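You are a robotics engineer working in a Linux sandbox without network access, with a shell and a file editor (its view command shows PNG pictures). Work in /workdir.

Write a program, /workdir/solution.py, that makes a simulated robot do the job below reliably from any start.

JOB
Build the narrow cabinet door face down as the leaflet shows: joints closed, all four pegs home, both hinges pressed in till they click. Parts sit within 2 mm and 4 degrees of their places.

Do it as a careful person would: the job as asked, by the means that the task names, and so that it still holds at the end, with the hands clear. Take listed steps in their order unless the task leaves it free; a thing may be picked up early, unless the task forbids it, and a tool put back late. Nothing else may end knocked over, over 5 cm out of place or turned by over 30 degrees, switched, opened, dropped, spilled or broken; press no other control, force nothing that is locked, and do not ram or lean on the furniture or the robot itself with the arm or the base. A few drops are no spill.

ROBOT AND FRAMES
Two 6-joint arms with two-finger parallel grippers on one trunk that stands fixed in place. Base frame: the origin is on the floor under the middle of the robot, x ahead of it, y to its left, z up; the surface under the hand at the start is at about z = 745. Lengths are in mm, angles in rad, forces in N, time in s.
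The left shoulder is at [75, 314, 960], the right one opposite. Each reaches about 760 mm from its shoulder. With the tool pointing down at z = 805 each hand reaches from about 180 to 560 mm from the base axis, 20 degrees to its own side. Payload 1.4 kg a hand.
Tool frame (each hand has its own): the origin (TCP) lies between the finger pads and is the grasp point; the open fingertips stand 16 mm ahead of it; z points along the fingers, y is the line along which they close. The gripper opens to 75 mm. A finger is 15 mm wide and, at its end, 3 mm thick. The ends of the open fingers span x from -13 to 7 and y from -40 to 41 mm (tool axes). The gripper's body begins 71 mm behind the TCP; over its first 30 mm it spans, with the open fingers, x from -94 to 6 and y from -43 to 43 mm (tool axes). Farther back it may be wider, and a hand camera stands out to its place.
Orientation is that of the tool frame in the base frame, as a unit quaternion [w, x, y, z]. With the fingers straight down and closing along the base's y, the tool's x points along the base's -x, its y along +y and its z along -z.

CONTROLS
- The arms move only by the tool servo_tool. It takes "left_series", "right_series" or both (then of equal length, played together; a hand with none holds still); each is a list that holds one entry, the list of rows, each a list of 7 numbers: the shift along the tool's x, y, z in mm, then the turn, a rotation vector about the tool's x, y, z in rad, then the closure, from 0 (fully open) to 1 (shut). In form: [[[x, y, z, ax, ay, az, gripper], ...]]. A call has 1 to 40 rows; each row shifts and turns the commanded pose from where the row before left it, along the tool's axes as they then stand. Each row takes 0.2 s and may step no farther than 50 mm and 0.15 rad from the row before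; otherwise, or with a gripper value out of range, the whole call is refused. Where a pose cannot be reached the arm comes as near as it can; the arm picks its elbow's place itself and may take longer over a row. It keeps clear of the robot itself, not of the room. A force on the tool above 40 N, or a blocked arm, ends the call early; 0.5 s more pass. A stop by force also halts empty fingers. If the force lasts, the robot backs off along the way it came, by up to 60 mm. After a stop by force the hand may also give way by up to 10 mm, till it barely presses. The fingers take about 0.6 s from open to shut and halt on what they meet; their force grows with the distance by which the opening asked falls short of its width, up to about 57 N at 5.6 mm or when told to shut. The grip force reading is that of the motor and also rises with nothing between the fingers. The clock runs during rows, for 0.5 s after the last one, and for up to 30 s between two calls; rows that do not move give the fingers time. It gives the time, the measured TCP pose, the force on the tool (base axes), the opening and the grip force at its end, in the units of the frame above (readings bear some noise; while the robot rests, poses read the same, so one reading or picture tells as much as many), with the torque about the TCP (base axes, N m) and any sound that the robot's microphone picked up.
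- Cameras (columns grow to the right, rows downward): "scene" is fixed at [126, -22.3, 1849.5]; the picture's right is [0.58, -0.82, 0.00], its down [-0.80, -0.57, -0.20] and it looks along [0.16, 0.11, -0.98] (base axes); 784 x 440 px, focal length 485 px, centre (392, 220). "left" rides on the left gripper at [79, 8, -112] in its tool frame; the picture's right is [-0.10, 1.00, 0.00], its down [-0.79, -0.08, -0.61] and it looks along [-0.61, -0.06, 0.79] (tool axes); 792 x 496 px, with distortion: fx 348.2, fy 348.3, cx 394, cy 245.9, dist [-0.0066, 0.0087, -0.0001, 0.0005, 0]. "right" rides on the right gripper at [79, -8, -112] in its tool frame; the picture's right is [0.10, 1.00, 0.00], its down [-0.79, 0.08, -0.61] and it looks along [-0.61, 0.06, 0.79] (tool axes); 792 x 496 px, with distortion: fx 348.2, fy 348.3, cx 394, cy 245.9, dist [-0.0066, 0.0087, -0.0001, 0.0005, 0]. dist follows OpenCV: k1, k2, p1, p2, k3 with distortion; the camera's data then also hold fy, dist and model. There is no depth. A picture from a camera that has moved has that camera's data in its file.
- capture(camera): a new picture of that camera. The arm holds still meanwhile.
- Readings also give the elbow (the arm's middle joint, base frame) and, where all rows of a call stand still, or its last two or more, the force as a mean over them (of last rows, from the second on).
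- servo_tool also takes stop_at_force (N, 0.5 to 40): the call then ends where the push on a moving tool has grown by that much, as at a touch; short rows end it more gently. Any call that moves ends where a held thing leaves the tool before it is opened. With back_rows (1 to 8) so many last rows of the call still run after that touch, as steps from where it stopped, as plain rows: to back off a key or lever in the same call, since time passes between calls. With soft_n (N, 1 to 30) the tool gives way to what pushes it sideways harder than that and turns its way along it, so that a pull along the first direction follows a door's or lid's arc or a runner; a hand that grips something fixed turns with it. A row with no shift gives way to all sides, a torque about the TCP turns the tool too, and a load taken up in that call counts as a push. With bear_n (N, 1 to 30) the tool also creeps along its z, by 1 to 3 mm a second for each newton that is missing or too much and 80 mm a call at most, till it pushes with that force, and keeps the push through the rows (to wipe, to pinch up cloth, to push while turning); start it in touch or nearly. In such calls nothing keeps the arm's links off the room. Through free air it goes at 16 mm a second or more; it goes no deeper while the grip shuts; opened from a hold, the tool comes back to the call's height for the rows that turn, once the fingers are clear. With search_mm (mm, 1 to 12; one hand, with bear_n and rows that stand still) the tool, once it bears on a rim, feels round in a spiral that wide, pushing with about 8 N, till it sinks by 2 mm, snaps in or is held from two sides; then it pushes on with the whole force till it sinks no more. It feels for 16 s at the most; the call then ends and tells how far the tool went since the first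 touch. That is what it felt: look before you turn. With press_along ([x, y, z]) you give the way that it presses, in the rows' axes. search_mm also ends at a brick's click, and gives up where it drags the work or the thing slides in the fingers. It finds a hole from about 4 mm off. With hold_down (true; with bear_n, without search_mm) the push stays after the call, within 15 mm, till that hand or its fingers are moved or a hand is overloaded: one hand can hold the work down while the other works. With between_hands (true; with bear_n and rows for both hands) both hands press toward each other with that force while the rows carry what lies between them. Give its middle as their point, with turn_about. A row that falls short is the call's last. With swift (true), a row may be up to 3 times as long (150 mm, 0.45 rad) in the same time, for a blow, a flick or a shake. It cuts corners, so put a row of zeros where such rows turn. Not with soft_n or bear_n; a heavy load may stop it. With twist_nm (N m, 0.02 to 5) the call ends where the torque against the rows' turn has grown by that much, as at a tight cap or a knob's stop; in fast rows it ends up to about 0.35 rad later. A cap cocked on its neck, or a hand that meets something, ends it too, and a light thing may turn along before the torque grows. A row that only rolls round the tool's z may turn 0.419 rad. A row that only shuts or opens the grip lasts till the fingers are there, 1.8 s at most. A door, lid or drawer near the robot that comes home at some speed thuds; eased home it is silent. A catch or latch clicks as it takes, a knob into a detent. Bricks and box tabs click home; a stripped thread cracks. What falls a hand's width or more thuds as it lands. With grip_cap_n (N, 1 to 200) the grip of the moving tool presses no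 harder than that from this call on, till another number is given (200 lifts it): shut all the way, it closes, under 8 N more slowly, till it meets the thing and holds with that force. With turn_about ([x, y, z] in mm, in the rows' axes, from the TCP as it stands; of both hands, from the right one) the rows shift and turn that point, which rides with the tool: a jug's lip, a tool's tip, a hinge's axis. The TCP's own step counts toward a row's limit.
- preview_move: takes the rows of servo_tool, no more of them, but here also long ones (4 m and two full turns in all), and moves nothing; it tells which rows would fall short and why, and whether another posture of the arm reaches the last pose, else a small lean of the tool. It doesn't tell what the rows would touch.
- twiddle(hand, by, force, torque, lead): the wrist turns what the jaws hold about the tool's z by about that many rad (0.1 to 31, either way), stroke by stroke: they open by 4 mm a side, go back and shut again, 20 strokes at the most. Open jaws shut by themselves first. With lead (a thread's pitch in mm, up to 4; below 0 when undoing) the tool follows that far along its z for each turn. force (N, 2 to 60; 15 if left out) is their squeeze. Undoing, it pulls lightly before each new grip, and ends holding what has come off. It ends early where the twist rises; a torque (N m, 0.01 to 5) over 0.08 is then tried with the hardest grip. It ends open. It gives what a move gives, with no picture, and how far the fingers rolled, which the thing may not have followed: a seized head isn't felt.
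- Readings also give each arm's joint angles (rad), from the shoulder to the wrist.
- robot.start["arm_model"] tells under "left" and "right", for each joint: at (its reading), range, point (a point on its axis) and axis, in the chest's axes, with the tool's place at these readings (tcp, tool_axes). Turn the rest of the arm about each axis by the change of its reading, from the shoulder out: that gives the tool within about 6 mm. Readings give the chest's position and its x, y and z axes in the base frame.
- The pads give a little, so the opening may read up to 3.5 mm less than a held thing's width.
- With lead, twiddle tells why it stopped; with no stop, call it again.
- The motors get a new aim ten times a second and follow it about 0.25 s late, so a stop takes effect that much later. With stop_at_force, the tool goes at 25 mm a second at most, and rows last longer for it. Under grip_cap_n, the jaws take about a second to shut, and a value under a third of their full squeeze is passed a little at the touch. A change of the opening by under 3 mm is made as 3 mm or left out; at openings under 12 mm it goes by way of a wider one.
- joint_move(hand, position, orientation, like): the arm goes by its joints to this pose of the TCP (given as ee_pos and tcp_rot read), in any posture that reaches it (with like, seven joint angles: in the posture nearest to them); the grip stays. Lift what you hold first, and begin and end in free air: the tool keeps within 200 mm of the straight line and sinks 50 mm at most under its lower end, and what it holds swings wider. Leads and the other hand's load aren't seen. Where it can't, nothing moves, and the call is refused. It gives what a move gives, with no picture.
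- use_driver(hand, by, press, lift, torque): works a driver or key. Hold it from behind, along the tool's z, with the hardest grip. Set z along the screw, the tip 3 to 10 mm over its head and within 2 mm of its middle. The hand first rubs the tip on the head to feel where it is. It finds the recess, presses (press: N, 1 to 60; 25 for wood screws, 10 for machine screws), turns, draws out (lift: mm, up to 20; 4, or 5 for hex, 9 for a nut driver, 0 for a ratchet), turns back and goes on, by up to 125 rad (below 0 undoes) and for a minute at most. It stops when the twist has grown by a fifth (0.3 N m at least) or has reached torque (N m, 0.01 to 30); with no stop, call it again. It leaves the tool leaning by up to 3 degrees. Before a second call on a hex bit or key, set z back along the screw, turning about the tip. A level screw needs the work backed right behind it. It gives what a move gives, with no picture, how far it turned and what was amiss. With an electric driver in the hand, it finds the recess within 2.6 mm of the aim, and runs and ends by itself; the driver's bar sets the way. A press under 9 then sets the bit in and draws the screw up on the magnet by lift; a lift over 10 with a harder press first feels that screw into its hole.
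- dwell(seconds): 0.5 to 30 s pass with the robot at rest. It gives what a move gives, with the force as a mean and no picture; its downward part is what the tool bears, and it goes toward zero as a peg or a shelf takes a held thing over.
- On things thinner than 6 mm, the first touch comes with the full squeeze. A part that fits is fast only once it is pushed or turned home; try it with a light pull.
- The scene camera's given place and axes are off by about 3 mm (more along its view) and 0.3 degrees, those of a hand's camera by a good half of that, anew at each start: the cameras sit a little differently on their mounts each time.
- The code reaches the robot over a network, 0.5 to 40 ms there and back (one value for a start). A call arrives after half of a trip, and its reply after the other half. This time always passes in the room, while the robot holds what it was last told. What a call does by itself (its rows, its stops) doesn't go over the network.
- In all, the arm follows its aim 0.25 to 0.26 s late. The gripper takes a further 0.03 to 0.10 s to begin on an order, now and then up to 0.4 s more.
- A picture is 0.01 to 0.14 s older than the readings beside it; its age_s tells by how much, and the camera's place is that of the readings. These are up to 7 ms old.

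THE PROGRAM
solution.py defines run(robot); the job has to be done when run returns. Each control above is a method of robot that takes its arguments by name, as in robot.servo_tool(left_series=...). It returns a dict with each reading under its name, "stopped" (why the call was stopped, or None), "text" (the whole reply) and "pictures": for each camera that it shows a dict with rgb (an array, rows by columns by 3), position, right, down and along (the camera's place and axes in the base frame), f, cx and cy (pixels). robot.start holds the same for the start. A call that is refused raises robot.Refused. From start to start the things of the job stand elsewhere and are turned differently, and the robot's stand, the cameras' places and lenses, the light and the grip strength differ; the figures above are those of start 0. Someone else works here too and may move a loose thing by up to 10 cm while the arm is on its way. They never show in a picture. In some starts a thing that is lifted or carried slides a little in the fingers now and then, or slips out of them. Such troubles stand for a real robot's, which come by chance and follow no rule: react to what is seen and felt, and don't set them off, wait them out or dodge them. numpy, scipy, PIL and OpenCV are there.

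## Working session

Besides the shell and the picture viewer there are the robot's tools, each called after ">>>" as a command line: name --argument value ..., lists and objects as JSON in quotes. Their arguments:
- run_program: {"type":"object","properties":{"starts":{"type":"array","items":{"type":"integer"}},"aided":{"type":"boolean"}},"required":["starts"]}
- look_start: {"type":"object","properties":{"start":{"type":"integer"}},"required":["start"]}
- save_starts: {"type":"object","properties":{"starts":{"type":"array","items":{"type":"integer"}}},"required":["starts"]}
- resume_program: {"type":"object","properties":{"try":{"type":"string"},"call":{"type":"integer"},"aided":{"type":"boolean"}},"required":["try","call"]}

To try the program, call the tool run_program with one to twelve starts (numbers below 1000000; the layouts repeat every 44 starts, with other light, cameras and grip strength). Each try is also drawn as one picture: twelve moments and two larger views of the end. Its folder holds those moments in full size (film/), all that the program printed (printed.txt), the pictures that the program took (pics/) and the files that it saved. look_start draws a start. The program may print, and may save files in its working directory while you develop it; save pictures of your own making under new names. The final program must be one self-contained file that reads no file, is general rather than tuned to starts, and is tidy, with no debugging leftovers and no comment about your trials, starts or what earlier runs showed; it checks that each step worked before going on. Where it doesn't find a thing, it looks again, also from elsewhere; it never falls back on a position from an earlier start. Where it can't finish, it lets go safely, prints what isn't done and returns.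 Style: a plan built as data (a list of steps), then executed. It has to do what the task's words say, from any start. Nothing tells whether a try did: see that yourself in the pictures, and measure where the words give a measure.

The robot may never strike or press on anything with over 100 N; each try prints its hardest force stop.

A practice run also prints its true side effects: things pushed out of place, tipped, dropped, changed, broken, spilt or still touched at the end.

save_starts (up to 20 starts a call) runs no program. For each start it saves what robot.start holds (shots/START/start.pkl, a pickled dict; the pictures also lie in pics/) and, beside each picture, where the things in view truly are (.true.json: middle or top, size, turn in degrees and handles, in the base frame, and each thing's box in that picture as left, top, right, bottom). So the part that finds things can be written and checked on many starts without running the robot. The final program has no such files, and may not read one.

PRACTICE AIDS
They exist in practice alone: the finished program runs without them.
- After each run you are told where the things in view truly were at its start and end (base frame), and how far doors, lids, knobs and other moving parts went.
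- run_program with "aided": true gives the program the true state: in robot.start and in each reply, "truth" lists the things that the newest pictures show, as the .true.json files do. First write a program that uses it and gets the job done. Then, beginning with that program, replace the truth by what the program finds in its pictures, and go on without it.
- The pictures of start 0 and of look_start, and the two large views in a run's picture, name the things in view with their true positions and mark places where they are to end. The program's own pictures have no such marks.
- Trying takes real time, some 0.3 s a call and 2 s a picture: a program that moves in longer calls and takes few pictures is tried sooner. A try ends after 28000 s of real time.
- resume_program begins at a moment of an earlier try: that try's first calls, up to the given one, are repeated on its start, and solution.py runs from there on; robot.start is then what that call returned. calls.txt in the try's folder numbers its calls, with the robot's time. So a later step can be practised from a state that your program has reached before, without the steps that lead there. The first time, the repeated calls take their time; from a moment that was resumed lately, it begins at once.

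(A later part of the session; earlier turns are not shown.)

```bash
cd /workdir; cat src/p6*.py
```

```text
from p5_arm import *
# ---------------------------------------------------------------- the things on the bench, and looking at them

FLAT = variances(15, 15, 0.1, 0.001, 0.001, 0.15)
LOOSE = variances(15, 15, 4, 0.08, 0.08, 0.15)
STIRRED = variances(2, 2, 0, 0, 0, 0.015)
NUDGED = variances(5, 5, 0, 0, 0, 0.04)
ROCKED = variances(0, 0, 0.7, 0.015, 0.015, 0.02)
CREEP = variances(0.1, 0.05, 0.1, 0.001, 0.003, 0.001)
SLIP = variances(4, 0.3, 4, 0.01, 0.15, 0.01)
SLIDES = ((0.75, 1, (0,), (0, -0.12, 0.12, -0.25, 0.25)), (0.35, 1, (0,), (-0.4, 0.4, -0.55, 0.55, -0.7, 0.7)),
          (0.35, 6, (10, 20), np.linspace(-0.75, 0.75, 11)))
OVER_THE_SHOULDER = np.array([-0.45, 0.0, 1.0])
SEARCH = [(x, y, (-0.3, 0.4 * lean, 1)) for lean in (0, 1, -1) for x, y in
          ((-200, 300), (-40, 350), (90, 330), (-200, 100), (-60, 150), (-200, -100), (-60, -120), (-200, -300), (-50, -300))]
SEARCH[9:9] = [(-255, y, (0.5, -0.5 * np.sign(y), 1)) for y in (300, 120, -120, -300)]
AROUND = [OVER_THE_SHOULDER, (-0.3, 0.5, 1), (-0.3, -0.5, 1), (0.1, 0, 1), (-0.8, 0, 1)]
SIGHT_LINE = unit(np.array([-0.36, 0.0, 0.93]))


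class Thing:
    """A part: its shape, the ways it can rest, the ways it can be gripped, and what is known of it.

    It is joined once it has entered its joint, and has a seat, which it follows from then on, once it is fast there.
    Once it has tumbled it may lie on another part, or in one of the further ways that falls lists.
    Its facing is the evidence so far that it does not lie the other way round.
    """

    def __init__(self, name, shape, least, weight=0.0, rests=(), turns=1, grips=(), falls=()):
        self.name, self.shape, self.least, self.weight = name, shape, least, weight
        self.rests, self.turns, self.grips, self.falls = list(rests), turns, grips, list(falls)
        self.place, self.seat, self.known, self.missed, self.joined = np.eye(4), None, False, True, False
        self.facing, self.slack, self.snags, self.tumbled, self.sure = 0.0, None, [], False, False

    @property
    def T(self):
        return self.seat.T if self.seat else self.place

    @T.setter
    def T(self, T):
        self.place = T

    def lose(self):
        self.missed, self.tumbled, self.facing = True, True, 0.0

    @property
    def lies(self):
        return self.rests + self.falls * self.tumbled

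    def rest_like(self, T):
        return min((rest for rest, _ in self.lies), key=lambda rest: abs(rest - T)[2, :3] @ (0.2, 0, 1))

    def surplus(self, fit):
        """By how much a fit is better than it has to be; of a long thing, a part is enough."""
        return max(fit.trust - self.least, (fit.score - 0.45) * (self.shape.radius > 90))

    def apart(self, A, B):
        """The farthest that a corner moves from the place A to the place B, unless the thing looks the same after it."""
        corners = self.shape.corners * ((0, 0, 1) if self.shape is PEG else 1)
        twins = [B, B @ at(yaw=np.pi)] if self.shape in (RAIL, PANEL) else [B]
        return min(np.linalg.norm(apply(A, corners) - apply(T, corners), axis=1).max() for T in twins)


class Place:
    """A pose in a thing's frame, which follows whatever is learnt of that thing."""

    def __init__(self, base, offset):
        self.base, self.offset = base, offset

    @property
    def T(self):
        return self.base.T @ self.offset

    def moved(self, x=0.0, y=0.0, z=0.0):
        return Place(self.base, at(x, y, z) @ self.offset)


class Shop:
    """Both arms and all things: finds the things and moves the arms between them."""

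    def __init__(self, robot, things):
        self.robot, self.things = robot, things
        self.chart = Chart(robot.start)
        self.arms = [Arm(robot, hand, self.chart) for hand in ('right', 'left')]
        self.bench = Thing('bench', BENCH, 0.3)
        self.bench.T = at(440, 50, BOARD_Z)
        self.parked = set()

    # ---- room to move

    def resting(self, *but):
        held = [arm.load for arm in self.arms]
        return [thing for thing in self.things if thing.known and thing not in held and thing not in but]

    def obstacles(self, *but):
        fixed = [(self.bench.T, body) for body in (BENCH, LEAFLET, TABLE, BESIDE_BOARD)] + [(np.eye(4), ROBOT)]
        return fixed + [(thing.T, thing.shape) for thing in self.resting(*but)]

    def clutter(self, *but):
        """The obstacles that stand up from the board and the table."""
        return [(T, FITTINGS if body is BENCH else body) for T, body in self.obstacles(*but) if body is not TABLE]

    @staticmethod
    def room(body, T, obstacles, enough=30.0):
        for place, other in obstacles:
            enough = clearance(body, T, other, place, enough) if enough > 0 else enough
        return enough

    def headroom(self, arm, q, obstacles, enough):
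        tool = self.chart.tool(arm.hand, q)
        room = self.room(hand_body(arm.opening), tool, obstacles, enough)
        return self.room(arm.load.shape, tool @ arm.hold, obstacles, room) if arm.load else room

    def sweep(self, arm, start, end):
        """Joint positions from start to end, with the tool's height changing evenly."""
        A, B = self.chart.tool(arm.hand, start), self.chart.tool(arm.hand, end)
        count = int(max(np.linalg.norm(B[:3, 3] - A[:3, 3]) / 22, abs(end - start).max() / 0.08)) + 1
        path = []
        for t in np.arange(1, count + 1) / count:
            q = start + (end - start) * t
            T = self.chart.tool(arm.hand, q)
            level = arm.joints(raised(T, A[2, 3] + t * (B[2, 3] - A[2, 3]) - T[2, 3]), 0.01)
            path.append(q if level is None or abs(level - q).max() > 0.5 else level)
        return path

    def waypoints(self, arm, goal):
        """Joint positions over and behind both ends of a move and in between, with the ends first."""
        A, B = arm.tool, self.chart.tool(arm.hand, goal)
        middle = self.chart.tool(arm.hand, (arm.q + goal) / 2)
        tools = [at(x=-back, z=up) @ T for T in (A, B) for back in (0, 50, 110, -50) for up in (0, 25, 60, 110, 170) if back or up]
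        tools += [raised(T, max(A[2, 3], B[2, 3]) - T[2, 3]) for T in (A, B)]
        tools += [pose(middle[:3, :3], (x, middle[1, 3], BOARD_Z + z)) for x in (290, 335, 380, 430) for z in (50, 80, 130, 200)]
        return [arm.q, goal] + [q for q in (arm.joints(T, 0.03) for T in tools) if q is not None]

    def brink(self, points):
        """How risky it is to have a loose thing at these points, so near the table's edge."""
        return 3 * np.exp(-(apply(inv(self.bench.T), points)[..., 0] + 210) / 40)

    def route_costs(self, arm, nodes):
        """Short ways are cheap; an empty hand keeps high over whatever may have been moved, a full one low and off the brink."""
        tips = np.array([apply(self.chart.tool(arm.hand, q), FINGERTIP) for q in nodes])
        across = np.linalg.norm(tips[:, None, :2] - tips[:, :2], axis=2) + 60 * abs(np.array(nodes)[:, None] - nodes).max(2)
        height = tips[:, 2] - BOARD_Z
        dislike = np.maximum(height - 60, 0) / 40 + self.brink(tips) / 2 if arm.load else np.maximum(95 - height, 0) / 12
        return 25 + abs(height[:, None] - height) + across * (1 + np.maximum(dislike[:, None], dislike))

    def travel(self, arm, goal):
        for other in self.arms:
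            if other is not arm:
                self.park(other)
        self.parked.discard(arm.hand)
        self.cross(arm, goal)

    def cross(self, arm, goal, margin=14.0):
        """Moves the arm to the joints goal by the lowest way that keeps clear of everything."""
        obstacles = self.obstacles() + [(other.tool, hand_body(75)) for other in self.arms if other is not arm]
        ends = [(forward(arm.hand, q)[:3, 3], self.headroom(arm, q, obstacles, margin)) for q in (arm.q, goal)]

        def clear(q):
            here = forward(arm.hand, q)[:3, 3]
            needed = min([margin] + [room - 1.5 + 0.2 * np.linalg.norm(here - end) for end, room in ends])
            return self.headroom(arm, q, obstacles, margin) >= needed - 1e-6

        nodes = self.waypoints(arm, goal)
        costs, legs = self.route_costs(arm, nodes), {}
        for k in range(2, len(nodes)):
            if not clear(nodes[k]):
                costs[k] = costs[:, k] = np.inf
        while True:
            length, before = dijkstra(costs, indices=0, return_predecessors=True)
            if np.isinf(length[1]):
                raise OutOfReach('no clear way for the %s arm' % arm.hand)
            way = [1]
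            while way[0]:
                way.insert(0, before[way[0]])
            for a, b in zip(way, way[1:]):
                if (a, b) not in legs:
                    legs[a, b] = self.sweep(arm, nodes[a], nodes[b])
                    if not all(clear(q) for q in legs[a, b]):
                        costs[a, b] = np.inf
                        break
            else:
                return arm.follow([q for a, b in zip(way, way[1:]) for q in legs[a, b] + [nodes[b]]])

    def park(self, arm):
        if arm.hand not in self.parked:
            self.cross(arm, inverse(arm.hand, pose(DOWN, (255, 335 * SIDE[arm.hand], 1000))))
            arm.resync(anyway=True)
            self.parked.add(arm.hand)

    # ---- looking

    def picture(self, arm):
        view = View(self.robot.capture(camera=arm.hand)['pictures'][arm.hand], arm.opening)
        view.arm, view.q, view.effort, view.seen = arm.hand, arm.q, arm.effort, {}
        view.load = [(arm.load, arm.hold)] if arm.load else []
        self.chart.aim(view)
        return view

    def screens(self, view, thing):
        """What may hide the thing in this view."""
        screens = [(other.T, other.shape.solids) for other in self.resting(thing) if self.in_the_way(view, other, thing)]
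        screens += [(view.tool @ T, load.shape.solids) for load, T in view.load if load is not thing]
        screens += [(np.eye(4), [SHELF])]
        fixed = LEAFLET.solids + FITTINGS.solids * (thing is not self.bench)
        return screens + [(self.bench.T, fixed)] * self.bench.known

    @staticmethod
    def in_the_way(view, other, thing):
        if not thing.known:
            return True
        (a, ra), (b, rb) = [(apply(t.T, t.shape.middle) - view.eye, t.shape.radius) for t in (other, thing)]
        return np.linalg.norm(unit(a) - unit(b)) < 1.5 * (ra / np.linalg.norm(a) + rb / np.linalg.norm(b)) + 0.05

    @staticmethod
    def match(view, thing, spread, screens, distance):
        """The thing's best fit within the spread around where it is expected."""
        blur = 350 * np.sqrt(np.trace(spread[:3, :3])) / distance
        if blur < 2.5 or thing.shape is BENCH:
            return refine(view, thing.shape, thing.T, thing.T, spread, screens)
        turn = 1.5 * np.sqrt(spread[5, 5])
        guesses = [nudge(thing.T, np.r_[np.zeros(5), a]) for a in ((0, -turn, turn) if turn * thing.shape.radius > 3 else (0,))]
        fit = locate(view, thing.shape, guesses, spread, int(min(3 * blur + 4, 100)), screens, 3)
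        return refine(view, thing.shape, fit.T, thing.T, spread, screens, (3, 2))

    @staticmethod
    def match_ends(view, thing, fit, spread, screens):
        """A long thing fits almost as well where it is shifted along itself; tries if its ends fit better that way."""
        along = np.r_[fit.T[:3, 1], 0, 0, 0]
        fits = [refine(view, thing.shape, nudge(fit.T, d * along), fit.T, spread + 25 * np.outer(along, along), screens, (4, 3, 2))
                for d in (-8, -4, 4, 8)]
        return max([fit] + [other for other in fits if other.merit > fit.merit + 0.05], key=lambda fit: fit.merit)

    def measure(self, view, thing, wanted=True):
        """Fits a thing near where it is expected and, if it is there, learns from it."""
        spread = self.chart.spread(view, thing)
        screens = self.screens(view, thing)
        index, _, _, _, shown = contour(view, thing.shape, thing.T, screens)
        if len(index) < 25 or not wanted and len(index) < 60 and shown < 0.5:
            return False
        distance = np.linalg.norm(apply(thing.T, thing.shape.edge[index]) - view.eye, axis=1).mean()
        fit = self.match(view, thing, spread, screens, distance)
        if fit.score < thing.least + 0.1 and thing is not self.bench and (wanted or shown > 0.4):
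            moved = NUDGED + 6 * ROCKED * (thing.shape is HINGE)
            wider = self.match(view, thing, spread + moved, screens, distance)
            if wider.score > max(thing.least + 0.1, fit.score + 0.15):
                fit = wider
                self.chart.loosen(thing, moved)
        if wanted and thing.shape in (PLAIN_STILE, PANEL):
            fit = self.match_ends(view, thing, fit, spread, screens)
        if thing.shape is HINGE and thing.tumbled and not thing.joined and shown > 0.8:
            fit = self.turn_over(view, thing, fit, screens)
        if fit.score >= thing.least + 0.1 and self.chart.surprise(view, thing, fit) > 5:
            self.chart.doubt(view.arm)
            self.chart.loosen(thing, STIRRED * (thing is not self.bench))
        if fit.score < thing.least or fit.count < 25 or self.chart.surprise(view, thing, fit) > 7:
            thing.missed |= shown > 0.4 and distance < 400
            return False
        self.chart.update(view, thing, fit)
        view.seen[thing], thing.missed = fit, False
        if thing.shape is RAIL and not thing.joined:
            self.read_groove(view, thing, screens)
        return True

    def turn_over(self, view, hinge, fit, screens):
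        """A hinge looks much the same with its flange on the other side; turns it about if that fits better on the whole."""
        T, spread = fit.T @ at(yaw=np.pi), NUDGED + 4 * ROCKED
        T = at(*T[:2, 3], self.floor(hinge, T), yaw_of(T)) @ hinge.rest_like(T)
        twin = locate(view, HINGE, [T], spread, 16, screens, 2)
        note('turn over', fit.score, twin.score)
        hinge.facing += fit.score - twin.score
        if hinge.facing > -0.08 or twin.score < max(fit.score, 0.5):
            return fit
        hinge.facing = -hinge.facing
        self.chart.put(hinge, T, spread)
        return twin

    @staticmethod
    def read_groove(view, rail, screens):
        """A rail's grooved edge has a dark band; turns the rail about if the band is on the other side."""
        side = np.sign(apply(inv(rail.T), view.eye)[1])
        points = apply(rail.T, [[(x, 26 * side, z) for x in range(-20, 21, 2)] for z in (16, 9.5, 3)])
        shown, pixels = view.shows(points.reshape(-1, 3), screens, 3).reshape(3, -1).all(0), view.project(points)
        height = np.linalg.norm(pixels[0, 10] - pixels[2, 10])
        if shown.sum() >= 8 and height >= 9 and side * unit(view.eye - points[1, 10]) @ rail.T[:3, 1] > 0.2:
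            upper, middle, lower = np.log(np.median(view.sample(pixels)[:, shown], 1) + 1)
            rail.facing += side * min(height, 18) / 12 * np.clip((middle - (upper + lower) / 2 + 0.1) / 0.1, -1, 1)
            if rail.facing < 0:
                rail.T, rail.facing = rail.T @ at(yaw=np.pi), -rail.facing

    def measure_load(self, view, arm):
        """Fits the load in the hand, where it was or where it has slid to."""
        load, T = arm.load, view.tool @ arm.hold
        turn, screens = np.kron(np.eye(2), view.tool[:3, :3]), self.screens(view, load)
        shape = HELD_PEG if load.shape is PEG else load.shape
        if load.shape is PEG:
            screens += [(thing.T, thing.shape.blots) for thing in self.resting() + [self.bench] if thing.shape is not PEG]
        spread = turn @ (load.slack + CREEP) @ turn.T
        fit = refine(view, shape, T, T, spread, screens, (4, 3, 2))
        pivot = view.tool @ at(z=8)
        for good, scale, sinks, angles in SLIDES[:2 if load.shape is PEG else 3]:
            if fit.score < good:
                wide = turn @ (load.slack + scale * SLIP) @ turn.T
                guesses = [pivot @ pose(ry(a)) @ inv(pivot) @ raised(T, -sink) for sink in sinks for a in angles]
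                slid = refine(view, shape, locate(view, shape, guesses, wide, 24, screens, 4 * len(sinks)).T, T, wide, screens, (3, 2))
                if slid.score > max(fit.score + 0.1, 0.57 if load.shape is PEG else 0.44 + 0.01 * scale) and slid.count > 0.7 * fit.count:
                    fit, spread = slid, wide
        if fit.score > 0.3:
            arm.hold, load.T, view.seen[load] = inv(view.tool) @ fit.T, fit.T, fit
            load.slack = turn.T @ np.linalg.inv(np.linalg.inv(spread) + 0.3 * fit.info) @ turn
            view.load = [(load, arm.hold)]

    def look(self, arm, *wanted):
        """Takes a picture and measures the wanted things, and the larger things as landmarks."""
        view = self.picture(arm)
        if arm.load:
            self.measure_load(view, arm)
        marks = [thing for thing in self.resting(*wanted) if thing.shape is not PEG]
        marks.sort(key=lambda thing: -thing.shape.radius)
        for thing in marks[:1] + [self.bench] + marks[1:] + list(wanted):
            if thing.known and not thing.seat:
                self.measure(view, thing, thing in wanted)
        if arm.load:
            arm.load.T = view.tool @ arm.hold
        return view

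    def watch(self, arm, thing):
        """Looks at a thing that has just been moved; returns whether it is where it should be."""
        thing.missed = thing not in self.look(arm, thing).seen
        return not thing.missed

    def vantages(self, arms, point, distance, toward=UP, unlike=()):
        """Free tool poses, best first, from which a hand camera sees point from about the direction toward."""
        options = []
        for arm in arms:
            azimuth = np.arctan2(point[1] - 300 * SIDE[arm.hand], point[0] - 60)
            for yaw, pitch, lean in itertools.product(range(-100, 101, 20), range(-45, 46, 15), (-30, -15, 0, 15, 30)):
                R = rz(azimuth + yaw * DEG) @ ry(pitch * DEG) @ rx(lean * DEG) @ DOWN
                back = -R @ SIGHT_LINE
                cost = np.linalg.norm(back - toward) + abs(yaw) / 500 + abs(lean) / 200 + 0.15 * (arm.hand in self.parked)
                cost += sum(max(0, 0.6 - np.linalg.norm(R - view.tool[:3, :3]) / 2) for view in unlike)
                options.append((cost, arm, pose(R, point + back * distance - R @ self.chart.mount[arm.hand][:3, 3])))
        obstacles = self.obstacles()
        for _, arm, T in sorted(options, key=lambda option: option[0]):
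            eye = apply(T, self.chart.mount[arm.hand][:3, 3])
            if T[0, 3] < 200 or SHELF.hides(eye, point[None], 5)[0]:
                continue
            q = arm.joints(T)
            if q is not None and q[2] > 0.75 and self.headroom(arm, q, obstacles, 25) >= 25:
                yield arm, q

    def look_at(self, point, distance, *wanted, arms=None, **where):
        for arm, q in itertools.islice(self.vantages(arms or self.arms, point, distance, **where), 6):
            with contextlib.suppress(OutOfReach):
                self.travel(arm, q)
                return self.look(arm, *wanted)
        raise OutOfReach('no place to look from')

    # ---- finding

    def support(self, points):
        """For each point, the height of the board or of the flat part that lies under it."""
        heights = np.full(len(points), BOARD_Z)
        for part in self.resting():
            xy = apply(inv(part.T), points)[:, :2]
            over = ((xy > part.shape.low[:2]) & (xy < part.shape.high[:2])).all(1) & part.shape.bright
            heights[over] = np.maximum(heights[over], BOARD_Z + part.shape.high[2])
        return heights

    def floor(self, thing, T):
        """What the thing would rest on at T; a small dark one may have fallen on a flat part."""
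        return self.support(apply(T, [thing.shape.middle]))[0] if thing.tumbled and not thing.shape.bright else BOARD_Z

    def strange_edges(self, view, thing, grid):
        """Which points of a grid on the bench show edges that no known thing accounts for."""
        pixels, least = view.project(grid), 1.2 * thing.shape.contrast
        busy = view.sample(pixels, np.linalg.norm(view.slopes, axis=2)) > least / (least + 1)
        rim = apply(self.bench.T, BOARD.corners[BOARD.corners[:, 2] == 0])
        known = np.zeros(view.grey.shape, np.uint8)
        for a, b in itertools.combinations(rim, 2):
            if np.linalg.norm(a - b) < 900:
                line = np.linspace(a, b, 60)
                cv2.polylines(known, [np.int32(view.project(line[(line - view.eye) @ view.camera[:3, 2] > 30]))], False, 1, 13)
        busy &= view.sample(pixels, known) == 0
        busy[busy] = view.shows(grid[busy], self.screens(view, thing), 5.0)
        return busy

    def dark_patches(self, view, grid):
        """Which points of a grid on the bench show something dark on a flat part, where that has no hole."""
        grid = np.dstack([grid[..., :2], self.support(grid.reshape(-1, 3)).reshape(grid.shape[:2])])
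        dark, grey = grid[..., 2] > BOARD_Z, view.sample(view.project(grid))
        dark[dark] = view.shows(grid[dark], [(t.T, t.shape.blots if t.shape.bright else t.shape.solids) for t in self.resting()], 2.5)
        if dark.any():
            dark &= grey < 0.7 * np.median(grey[dark])
        return cv2.erode(np.uint8(dark), np.ones((2, 2))) > 0

    def seeds(self, view, thing):
        """Places on and around the board at which the picture shows something that is not known."""
        X, Y = np.meshgrid(np.arange(-335, 190, 2.5), np.arange(-440, 490, 2.5), indexing='ij')
        grid = apply(self.bench.T, np.dstack([X, Y, 0 * X + 10]))
        busy = self.strange_edges(view, thing, grid) | (thing.tumbled and not thing.shape.bright and self.dark_patches(view, grid))
        mass = cv2.boxFilter(np.float32(busy & (np.linalg.norm(grid - view.eye, axis=2) < 480)), -1, (13, 13), normalize=False)
        seeds = []
        while mass.max() > 10 and len(seeds) < 40:
            best = np.unravel_index(mass.argmax(), mass.shape)
            seeds.append(grid[best] - 10 * UP)
            mass[np.hypot(X - X[best], Y - Y[best]) < 36] = 0
        return seeds

    def on_board(self, thing, T, margin):
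        """Whether the thing, or the middle part of a long one, is over the board."""
        corners = thing.shape.middle + (thing.shape.corners - thing.shape.middle) * (0.6 if thing.shape.radius > 90 else 1)
        xy = apply(inv(self.bench.T) @ T, corners)[:, :2]
        return (xy > BOARD.corners.min(0)[:2] + margin).all() and (xy < BOARD.corners.max(0)[:2] - margin).all()

    def settle_on(self, view, thing, fit, screens):
        """The fit and its spread, taken as resting level wherever the picture allows that."""
        rest, floor = thing.rest_like(fit.T), self.floor(thing, fit.T)
        level = at(*fit.T[:2, 3], floor, yaw_of(fit.T)) @ rest
        spread = FLAT + ROCKED * (tilt_of(rest) > 0)
        if self.on_board(thing, level, 0) and np.linalg.norm(gap(level, fit.T)[3:]) < 0.3:
            flat = refine(view, thing.shape, level, level, spread + variances(0, 0, 0.6, 0.004, 0.004, 0), screens, (5, 3, 2))
            if flat.score > fit.score - 0.06:
                return at(*flat.T[:2, 3], floor, yaw_of(flat.T)) @ rest, spread
        return fit.T, LOOSE

    def candidates(self, view, thing, seeds):
        """Fits of the thing in this view, turned every way around each seed; a long thing has one end at the seed."""
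        screens, shape, matches = self.screens(view, thing), thing.shape, []
        holes = [(part.T, part.shape.blots) for part in self.resting() if part.shape.bright and not shape.bright]
        anchor = shape.middle + (0, (shape.high[1] - 12) * (shape.radius > 90), 0)
        for seed in seeds:
            reach = int(30 * 350 / np.linalg.norm(seed - view.eye))
            near = [(T, solids) for T, solids in screens if self.covers(view, T, solids, seed, shape.radius + anchor[1] + 40)]
            found = []
            for rest, yaws in thing.lies:
                for yaw in yaws:
                    T = at(yaw=yaw) @ rest
                    T[:2, 3] += seed[:2] - apply(T, anchor)[:2]
                    found += slide(view, shape, raised(T, self.floor(thing, T)), reach, near, 1, 0.5)
            matches += sorted(found, key=lambda match: -match[0])[:3]
        fits, solid = [], [(T, body) for T, body in self.obstacles(thing) if body is not BESIDE_BOARD]
        for _, T in sorted(matches, key=lambda match: -match[0])[:14]:
            leans = (0, 0.22, -0.22) if shape is PLAIN_STILE and not self.on_board(thing, T, 5) else (0,)
            for turn, lean in itertools.product(np.arange(thing.turns) * np.pi, leans):
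                guess = T @ pose(rz(turn) @ ry(lean))
                prior = raised(guess, thing.rest_like(T)[2, 3] + self.floor(thing, T) - guess[2, 3])
                fit = refine(view, shape, guess, prior, LOOSE, screens + holes, (9, 6, 4, 3, 2, 2))
                if fit.shown > 0.5 and self.room(shape, fit.T, solid, 1) > -5 and (shape is not PEG or self.on_board(thing, fit.T, 8)):
                    fits.append(fit)
        return sorted(fits, key=lambda fit: -fit.trust)

    @staticmethod
    def covers(view, T, solids, point, radius):
        return any(s.hides(apply(inv(T), view.eye), apply(inv(T), [point]), radius)[0] for s in solids)

    def spot(self, views, thing, near=None):
        """Searches the views for a thing whose place is not known, everywhere or only near a point."""
        found, searches = [], []
        thing.known = thing.joined = False
        for view in views:
            self.chart.aim(view)
            seeds = self.seeds(view, thing)
            searches.append(([s for s in seeds if near is None or np.linalg.norm(s - near) < thing.shape.radius + 130], view))
        for seeds, view in sorted(searches, key=lambda search: -len(search[0])):
            found += [(fit.trust, view, fit) for fit in self.candidates(view, thing, seeds)[:1]]
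            if found and found[-1][0] > thing.least + 0.28:
                break
        trust, view, fit = max(found, key=lambda f: f[0], default=(0, None, None))
        if trust >= thing.least + 0.07:
            self.chart.put(thing, *self.settle_on(view, thing, fit, self.screens(view, thing)))
            thing.known, thing.facing = True, 0.0
            thing.known = self.measure(view, thing)
        thing.missed = True
        return thing.known

    def inspect(self, thing, distance=230, toward=OVER_THE_SHOULDER, unlike=()):
        return self.look_at(apply(thing.T, thing.shape.middle), distance + 0.5 * thing.shape.radius, thing, toward=unit(toward), unlike=unlike)

    def confirm(self, thing):
        """Looks closely where the thing is thought to be, until two views agree on its place there or nearby."""
        views, doubts = [], 0
        for toward in AROUND[:3] * thing.joined:
            self.chart.loosen(thing, STIRRED)
            views.append(self.inspect(thing, 250, np.array(toward), views))
            if thing in views[-1].seen:
                return True
        for toward in AROUND:
            expected, thing.known = thing.T, True
            self.chart.loosen(thing, NUDGED)
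            views.append(self.inspect(thing, 250, np.array(toward), views))
            before, now = ([0] + [thing.surplus(view.seen[thing]) if thing in view.seen else 0 for view in views])[-2:]
            note('confirm', thing.name, before, now)
            if now > 0.25 or min(before, now) > 0.1 or self.spot(
                    views[-1:], thing, apply(expected, thing.shape.middle)) and thing.apart(expected, thing.T) < 20:
                thing.missed, thing.sure = False, True
                return True
            doubts += not thing.known
            note('unconfirmed', thing.name, thing.known, thing.apart(expected, thing.T))
            if doubts > 2:
                break
        thing.known = False
        return False

    def find(self, thing):
        """Looks for a thing where it last was, then all over the bench."""
        note('find', thing.name, thing.known)
        if thing.known and self.confirm(thing):
            return True
        for x, y, toward in SEARCH:
            with contextlib.suppress(OutOfReach):
                view = self.look_at(apply(self.bench.T, (x, y, 10)), 290, toward=unit(np.array(toward)))
                if self.spot([view], thing) and self.confirm(thing):
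                    return True
        thing.missed = False
        return False
```

```bash
cd /workdir; cat src/p2*.py src/p3*.py
```

```text
from p1_geometry import *
# ---------------------------------------------------------------- shapes


class Solid:
    """A convex body: its planes, and its edges with the normals of the two faces that meet there."""

    def __init__(self, corners):
        self.corners = np.array(corners, float)
        hull = ConvexHull(self.corners)
        faces = hull.equations
        self.planes = np.unique(np.round(faces, 5), axis=0)
        self.edges = [(*self.corners[np.delete(triangle, k)], faces[i, :3], faces[j, :3])
                      for i, (triangle, neighbours) in enumerate(zip(hull.simplices, hull.neighbors))
                      for k, j in enumerate(neighbours) if j > i and faces[i, :3] @ faces[j, :3] < 0.9999]

    def distance(self, points):
        return (points @ self.planes[:, :3].T + self.planes[:, 3]).max(1)

    def hides(self, eye, points, grow=-0.3):
        normals = self.planes[:, :3]
        slope = (points - eye) @ normals.T
        cut = -(normals @ eye + self.planes[:, 3] - grow) / np.where(slope == 0, 1e-9, slope)
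        enter, leave = np.where(slope < 0, cut, 0).max(1), np.where(slope >= 0, cut, 1).min(1)
        return np.maximum(enter, 0) < np.minimum(leave, 1)


class Blot:
    """A dark hole, in front of which a dark thing's outline cannot be told."""

    def __init__(self, x, y, z, radius):
        self.centre, self.radius = np.array([x, y, z], float), radius

    def hides(self, eye, points, grow):
        return np.linalg.norm(np.cross(unit(points - eye), self.centre - eye), axis=1) < self.radius + grow


def box(xs, ys, zs):
    return Solid(list(itertools.product(xs, ys, zs)))


def drum(x, y, rings, sides=20):
    angles = np.arange(sides) * 2 * np.pi / sides
    return Solid([(x + r * np.cos(a), y + r * np.sin(a), z) for r, z in rings for a in angles])


class Body:
    """Convex solids with points along their edges, to measure clearances."""

    def __init__(self, solids, step=7.0):
        self.solids = solids
        self.corners = np.vstack([s.corners for s in solids])
        inner = [a + t * (b - a) for s in solids for a, b, _, _ in s.edges
                 for t in np.linspace(0, 1, int(np.linalg.norm(b - a) / step) + 2)[1:-1]]
        self.points = np.vstack([self.corners] + inner + [s.corners.mean(0) for s in solids])
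        self.low, self.high = self.corners.min(0), self.corners.max(0)
        self.middle, self.radius = (self.low + self.high) / 2, np.linalg.norm(self.high - self.low) / 2

    def distance(self, points, enough):
        near = points[(np.maximum(self.low - points, points - self.high) < enough).all(1)]
        return min([enough] + [s.distance(near).min() for s in self.solids]) if len(near) else enough


def clearance(a, place_a, b, place_b, enough=30.0):
    """The distance between two bodies, below zero where they overlap, and no more than enough."""
    T = inv(place_b) @ place_a
    middle = apply(T, a.middle)
    if np.linalg.norm(middle - np.clip(middle, b.low, b.high)) > a.radius + enough:
        return enough
    return min(b.distance(apply(T, a.points), enough), a.distance(apply(inv(T), b.points), enough))


class Shape(Body):
    """A body with the edges that a camera sees: outlines, creases, and lines and holes on its faces.

    A bright shape is lighter than what is around it; contrast is how strong its edges are likely to be.
    """
    SMOOTH, CREASE, LINE, HOLE = range(4)

    def __init__(self, solids, holes=(), lines=(), step=3.0, bright=True, contrast=1.0):
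        super().__init__(solids)
        self.bright, self.contrast, self.blots = bright, contrast, [Blot(*hole) for hole in holes]
        edges = [(a, b, n, m, (n - m) * np.sign(round(n[2] - m[2], 2)), self.CREASE if n @ m < 0.5 else self.SMOOTH)
                 for s in solids for a, b, n, m in s.edges]
        edges += [(np.array(a, float), np.array(b, float), n, n, light, self.LINE) for a, b, n, light in lines]
        rows = []
        for a, b, n, m, light, kind in edges:
            length = np.linalg.norm(b - a)
            count = max(1, round(min(length / step, 5 * np.sqrt(length / step))))
            rows += [np.r_[a + (k + 0.5) / count * (b - a), (b - a) / length, n, m, light, kind] for k in range(count)]
        for x, y, z, r in holes:
            for a in np.linspace(0, 2 * np.pi, int(np.clip(2.5 * r, 12, 32)), endpoint=False):
                c, s = np.cos(a), np.sin(a)
                rows.append(np.r_[x + r * c, y + r * s, z, -s, c, 0, UP, UP, c, s, 0, self.HOLE])
        rows = np.array(rows)
        bare = [s.distance(rows[:, :3] + 0.3 * rows[:, k:k + 3]) > 0.1 for s in solids for k in (6, 9)]
        rows = rows[np.all(bare, 0) | (rows[:, 15] >= self.LINE)]
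        self.edge, self.tangent, self.face_a, self.face_b, self.light = np.split(rows[:, :15], 5, axis=1)
        self.kind = rows[:, 15]

    def seen_from(self, eye):
        """Which edge points show from eye, and toward which side of each the picture is lighter."""
        toward = unit(eye - self.edge)
        a, b = (self.face_a * toward).sum(1), (self.face_b * toward).sum(1)
        outline = (a > 0) != (b > 0)
        shows = outline | ((a > 0) & (b > 0) & (self.kind != self.SMOOTH))
        index = np.flatnonzero(shows & ((self.kind < self.LINE) | (a > 0.2)))
        for s in self.solids:
            index = index[~s.hides(eye, self.edge[index])]
        return index, np.where(outline[:, None], -(self.face_a + self.face_b), self.light)[index]


class Outline:
    """Lines that are seen whole, from one side."""
    bright, contrast = False, 1.0

    def __init__(self, lines, step=2.0):
        pieces = [(a + t * (b - a), unit(b - a)) for line in lines for a, b in zip(line, line[1:])
                  for t in np.arange(0.5, np.linalg.norm(b - a), step) / np.linalg.norm(b - a)]
        self.edge, self.tangent = np.array(pieces).transpose(1, 0, 2)
        self.kind = np.full(len(pieces), Shape.LINE)

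    def seen_from(self, eye):
        return np.arange(len(self.edge)), 0 * self.edge


def stile_shape(bored):
    holes = [(-12, y, 19, 4.15) for y in (-124, 124)]
    if bored:
        holes += [(3.5, y, 19, 17.6) for y in (-62, 62)] + [(-6, y + d, 19, 4.15) for y in (-62, 62) for d in (-24.5, 24.5)]
    return Shape([box((-26, 26), (-150, 150), (0, 19))], holes, [((-26, -141, 13), (-26, 141, 13), (-1, 0, 0), UP)])


def rail_shape():
    tenons = [Solid([(s * x, y, 9.5 + z * half) for x, half in ((24, 3), (48, 3), (52, 1.5)) for y in (-17, 17) for z in (-1, 1)])
              for s in (1, -1)]
    body = [box((-24, 24), (-26, 26), (13, 19)), box((-24, 24), (-19, 26), (6, 13)), box((-24, 24), (-26, 26), (0, 6))]
    return Shape(body + tenons, [(x, 0, 12.5, 4.4) for x in (-38, 38)], step=2)


def hinge_shape():
    cup = [drum(0, 0, [(16, 0), (17.4, 2.2), (17.4, 12)], 24), drum(0, 0, [(18, 12), (18, 13)], 24)]
    flange = [box((-18.25, 0.5), (-32, 32), (12, 13))]
    dowels = [drum(-9.5, y, [(2.5, 0.5), (4.1, 3), (4.1, 12)], 10) for y in (-24.5, 24.5)]
    arm = [box((-4, 6.5), (-5.5, 5.5), (12, 23.5)), box((-5.5, 7.75), (-8, 8), (23.5, 72))]
    return Shape(cup + flange + dowels + arm, step=2, bright=False)


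BORED_STILE, PLAIN_STILE, RAIL, HINGE = stile_shape(True), stile_shape(False), rail_shape(), hinge_shape()
FLANGE_DOWN, FLANGE_UP = pose(ry(-105 * DEG), (0, 0, 21)), pose(ry(99 * DEG), (0, 0, 20))
PANEL = Shape([box((-29.5, 29.5), (-103, 103), (6.5, 12)), box((-17, 17), (-91, 91), (0, 6.5))])
PEG = Shape([drum(0, 0, [(2.55, 0), (3.75, 2), (3.75, 34), (2.55, 36)], 12)], step=1.5, bright=False, contrast=0.4)
HELD_PEG = Shape(PEG.solids, [(0, 0, 36, 2.55)], step=1.5, bright=False, contrast=0.4)

BOARD_Z = 754.0
BOARD, FENCE, PEG_BLOCK = box((-280.5, 254.5), (-410, 410), (-9, 0)), box((31.6, 46), (-160, 160), (0, 14)), box((-62, 12), (223, 292), (0, 12))
BENCH = Shape([BOARD, FENCE, PEG_BLOCK], step=5, bright=False)
PEG_STORE = [(-50, 235), (-50, 280), (0, 235), (0, 280)]
BENCH.blots = [Blot(x, y, 12, 4.6) for x, y in PEG_STORE]
LEAFLET = Body([Solid([(x, y, z) for x, z in ((52, 0), (218, 275), (250, 275), (250, 0)) for y in (-212, 212)])], 15)
TABLE = Body([box((-900, 900), (-900, 900), (-60, -9))], 2000)
GROUND, FITTINGS = Body([BOARD] + TABLE.solids, 2000), Body([FENCE, PEG_BLOCK])
BESIDE_BOARD = Body([box((-280, 250), (-800, -425), (-9, 40))], 25)
SHELF = box((-100, 175), (-428, 428), (788, 857))
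ROBOT = Body([box((-100, 180), (-428, 428), (788, 863))] + [drum(70, y, [(58, 863), (58, 1010)], 10) for y in (-300, 300)], 15)

FINGER = np.array([(7, 0, 15), (7, 2.5, 15), (-6, 0, 16.4), (-6, 2.5, 16.4), (7, 25, -56), (7, 27, -72), (7, 0, -72),
                   (-60, 0, -50), (-60, 14, -50), (-62, 0, -72), (-62, 27, -72)], float)
FINGER_OUTLINE = np.array([(-43.3, 0, -38), (-5.9, 0, 16.4), (7, 0.5, 13.8), (7, 2.1, 13.8), (7, 7, -13.2), (7, 18.2, -40)])
FINGERTIP = np.array([0.5, 0.0, 15.7])
FINGER_AXIS = np.array([0.3, 0.0, 0.954])
HANDS = {}


def hand_body(opening):
    """The fingers, the palm, the fingers' slides, the wrist and the camera, in the tool frame."""
    half = round(opening / 2)
    if half not in HANDS:
        fingers = [Solid((FINGER + (0, half, 0)) * (1, s, 1)) for s in (1, -1)]
        HANDS[half] = Body(fingers + [box((-94, 7), (-48, 48), (-104, -64)), box((-94, -50), (-half - 22, half + 22), (-72, -50)),
                                      drum(-44, 0, [(36, -104), (36, -200)], 8), box((0, 98), (-26, 26), (-140, -94))])
    return HANDS[half]
from p2_shapes import *
# ---------------------------------------------------------------- pictures


def camera_pose(picture):
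    U, _, V = np.linalg.svd(np.c_[picture['right'], picture['down'], picture['along']])
    return pose(U @ V, picture['position'])


class View:
    """A hand camera's picture, with the places of the camera and of the hand that hides a part of it."""

    def __init__(self, picture, opening):
        self.focal = np.array([picture['f'], picture.get('fy', picture['f'])])
        self.centre = np.array([picture['cx'], picture['cy']])
        self.distortion = np.array(picture.get('dist', np.zeros(5)), float)
        self.colour = cv2.GaussianBlur(picture['rgb'].astype(np.float32), (0, 0), 0.8)
        self.grey = self.colour @ np.float32([0.3, 0.3, 0.4])
        self.tint = self.colour @ np.float32([1, 0, -1]) - self.grey * (self.colour.mean((0, 1)) @ np.float32([0.5, 0, -0.5]) / self.grey.mean())
        self.slopes = slopes(self.grey, 1.5)
        self.hand = hand_body(opening).solids[:3]
        self.camera = self.tool = np.eye(4)

    @property
    def eye(self):
        return self.camera[:3, 3]

    def project(self, points):
        C = apply(inv(self.camera), points)
        x, y = C[..., 0] / np.maximum(C[..., 2], 1), C[..., 1] / np.maximum(C[..., 2], 1)
        k1, k2, p1, p2, k3 = self.distortion
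        r = np.minimum(x * x + y * y, 2.5)
        g = 1 + r * (k1 + r * (k2 + r * k3))
        bent = [x * g + 2 * p1 * x * y + p2 * (r + 2 * x * x), y * g + p1 * (r + 2 * y * y) + 2 * p2 * x * y]
        return np.stack(bent, -1) * self.focal + self.centre

    def rays(self, pixels):
        K = np.array([[self.focal[0], 0, self.centre[0]], [0, self.focal[1], self.centre[1]], [0, 0, 1]])
        flat = cv2.undistortPoints(np.array(pixels, float).reshape(-1, 1, 2), K, self.distortion)[:, 0]
        return unit(np.c_[flat, np.ones(len(flat))] @ self.camera[:3, :3].T)

    def shows(self, points, others=(), grow=1.5):
        """Which points lie in the picture, behind neither the hand nor the other (place, solids)."""
        pixels = self.project(points)
        ok = ((pixels > 4) & (pixels < np.array(self.grey.shape[::-1]) - 5)).all(1)
        ok &= (points - self.eye) @ self.camera[:3, 2] > 15
        for T, solids in [(self.tool, self.hand), *others]:
            local = inv(T)
            for s in solids:
                ok[ok] = ~s.hides(apply(local, self.eye), apply(local, points[ok]), grow - (solids is self.hand))
        return ok

    def sample(self, pixels, image=None):
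        pixels = np.float32(pixels)
        return cv2.remap(self.grey if image is None else image, pixels[..., 0], pixels[..., 1], cv2.INTER_LINEAR,
                         borderMode=cv2.BORDER_REPLICATE)


def slopes(grey, blur, soft=3.0):
    """The gradient of a picture, with strong edges cut down to length one."""
    grey = cv2.GaussianBlur(grey, (0, 0), blur)
    G = np.stack([cv2.Sobel(grey, cv2.CV_32F, 1, 0), cv2.Sobel(grey, cv2.CV_32F, 0, 1)], -1) / 8
    return G / (np.linalg.norm(G, axis=2, keepdims=True) + soft)


def contour(view, shape, T, others=()):
    """The shape's edge points in view: indices, pixels, normals, whether these point to the light, and their share of all."""
    index, light = shape.seen_from(apply(inv(T), view.eye))
    points = apply(T, shape.edge[index])
    ok = view.shows(points, others)
    index, light, points = index[ok], light[ok], points[ok]
    pixels = view.project(points)
    along = view.project(points + 0.2 * shape.tangent[index] @ T[:3, :3].T) - pixels
    normals = unit(along[:, ::-1] * (1, -1))
    side = ((view.project(points + 0.2 * light @ T[:3, :3].T) - pixels) * normals).sum(1)
    signed = (abs(side) > 1e-4) & (shape.bright | (shape.kind[index] == Shape.HOLE))
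    return index, pixels, normals * np.where(side < 0, -1, 1)[:, None], signed, ok.sum() / max(1, len(ok))


def nearest_edges(view, pixels, normals, signed, reach):
    """For each point, how far along its normal the picture has an edge, and how strong that is."""
    steps = np.arange(-reach - 1.5, reach + 1.6, 0.5)
    line = pixels[:, None] + steps[None, :, None] * normals[:, None]
    profile, tint = view.sample(line), view.sample(line, view.tint)
    scale = np.sqrt((profile[:, 4:] + profile[:, :-4]) / 200 + 0.15)
    rise, change = (profile[:, 4:] - profile[:, :-4]) / scale, (tint[:, 4:] - tint[:, :-4]) / scale
    rise, steps = np.where(signed[:, None], np.maximum(rise, -0.25 * rise), np.hypot(rise, change)), steps[2:-2]
    middle = rise[:, 1:-1]
    peaks = (middle >= rise[:, :-2]) & (middle > rise[:, 2:])
    merit = np.where(peaks, middle / (middle + 25) * np.exp(-0.5 * (steps[1:-1] / (0.8 * reach)) ** 2), 0)
    k, rows = merit.argmax(1) + 1, np.arange(len(pixels))
    a, b, c = rise[rows, k - 1], rise[rows, k], rise[rows, k + 1]
    offset = steps[k] + 0.25 * np.clip((a - c) / np.minimum(a - 2 * b + c, -1e-6), -2, 2)
    return offset, np.where(merit.max(1) > 0, b, 0)


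def balance(normals):
    """Weights that give each direction of edge about the same say."""
    weights = 1 / (((normals @ normals.T) ** 16).sum(1) + 0.06 * len(normals))
    return weights / weights.sum()


class Fit:
    """A shape's place in a picture; info and pull are the curvature and the slope of the edges' evidence there.

    The score is the share of its edge points that the picture bears out; merit asks for edges of all
    directions, and trust also for most of the shape to be in view.
    """

    def __init__(self, T, score=0.0, merit=0.0, count=0, shown=0.0, info=np.zeros((6, 6)), pull=np.zeros(6)):
        self.T, self.score, self.count, self.shown, self.info, self.pull = T, score, count, shown, info, pull
        self.merit, self.trust = merit, merit * (0.4 + 0.6 * shown)


def refine(view, shape, T, prior, spread, others=(), reaches=(7, 5, 3, 2, 2)):
    """Draws the shape from T onto the picture's edges, held to prior by the covariance spread."""
    held = np.zeros((7, 7))
    held[:6, :6], held[6, 6] = np.linalg.inv(spread), 16.0
    bloom = 0.0
    for reach in reaches:
        index, pixels, normals, signed, shown = contour(view, shape, T, others)
        if len(index) < 12:
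            return Fit(T)
        offset, rise = nearest_edges(view, pixels, normals, signed, reach)
        strength = np.clip((rise / shape.contrast - 4) / 16, 0, 1)
        found = pixels + offset[:, None] * normals
        for _ in range(3):
            points = apply(T, shape.edge[index])
            pixels = view.project(points)
            moves = np.stack([((view.project(points + 0.1 * axis) - pixels) * normals).sum(1) * 10 for axis in np.eye(3)], 1)
            J = np.c_[moves, np.cross(points - T[:3, 3], moves), -1.0 * signed]
            miss = ((found - pixels) * normals).sum(1) + bloom * signed
            weight = 0.4 * strength / (1 + (miss / (0.22 * reach)) ** 2) ** 2
            H = J.T @ (J * weight[:, None])
            step = np.linalg.solve(H + held, J.T @ (weight * miss) - held @ np.r_[gap(prior, T), bloom])
            T, bloom = nudge(T, step), bloom + step[6]
    agreed = strength * np.exp(-0.5 * (miss - J @ step) ** 2 / (0.65 + 0.1 * (moves ** 2).sum(1)))
    info = H[:6, :6] - np.outer(H[:6, 6], H[6, :6]) / (H[6, 6] + held[6, 6])
    return Fit(T, agreed.mean(), agreed @ balance(normals), len(index), shown, info, held[:6, :6] @ gap(prior, T))


def slide(view, shape, T, reach, others=(), keep=2, share=0.0):
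    """The best matches, as (merit, place), of the shape shifted across the picture by up to reach pixels."""
    index, pixels, normals, signed, shown = contour(view, shape, T, others)
    if len(index) < 12 or shown < share:
        return []
    some = np.unique(np.linspace(0, len(index) - 1, 140).astype(int))
    u, v = np.round(pixels[some]).astype(int).T[:, :, None, None]
    shifts = np.arange(-reach, reach + 1, 2)
    height, width = view.grey.shape
    G = view.slopes[np.clip(v + shifts[:, None], 0, height - 1), np.clip(u + shifts, 0, width - 1)]
    n = np.float32(normals[some])[:, None, None]
    match = G[..., 0] * n[..., 0] + G[..., 1] * n[..., 1]
    merit = np.tensordot(balance(normals[some]), np.where(signed[some, None, None], np.maximum(match, 0), match) ** 2, 1)
    rows, columns = np.nonzero(merit >= cv2.dilate(merit, np.ones((5, 5))))
    middle = apply(T, shape.edge[index].mean(0))
    pixel, matches = view.project(middle), []
    for k in np.argsort(-merit[rows, columns])[:keep]:
        a, b = view.rays([pixel, pixel + (shifts[columns[k]], shifts[rows[k]])])
        matches.append((merit[rows[k], columns[k]], pose(T[:3, :3], T[:3, 3] + (b - a) * np.linalg.norm(middle - view.eye))))
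    return matches


def locate(view, shape, guesses, spread, reach, others=(), keep=3):
    """The best fit of the shape near any of the guessed places."""
    matches = [(merit, T, guess) for guess in guesses for merit, T in slide(view, shape, guess, reach, others, min(keep, 3))]
    fits = [refine(view, shape, T, guess, spread, others) for _, T, guess in sorted(matches, key=lambda m: -m[0])[:keep]]
    return max(fits, key=lambda fit: fit.score, default=Fit(guesses[0]))


def sight_mount(start, hand):
    """The camera in the tool frame, corrected by where it sees its own fingers."""
    opening = start[hand + '_opening']
    view = View(start['pictures'][hand], opening)
    view.camera, view.hand = inv(forward(hand, read_joints(start, hand))) @ camera_pose(start['pictures'][hand]), []
    fingers = Outline([(FINGER_OUTLINE + (0, opening / 2, 0)) * (1, s, 1) for s in (1, -1)])
    spread = variances(2.5, 2.5, 2.5, 0.003, 0.003, 0.003)
    fit = locate(view, fingers, [at(-0.55 * d, 0, 0.83 * d) for d in range(-6, 7, 2)], spread, 16, (), 7)
    fit = refine(view, fingers, fit.T, np.eye(4), spread, (), (3, 2))
    return inv(fit.T) @ view.camera if fit.score > 0.5 else view.camera


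def variances(*sigmas):
    return np.diag(np.square(np.array(sigmas, float)))
```

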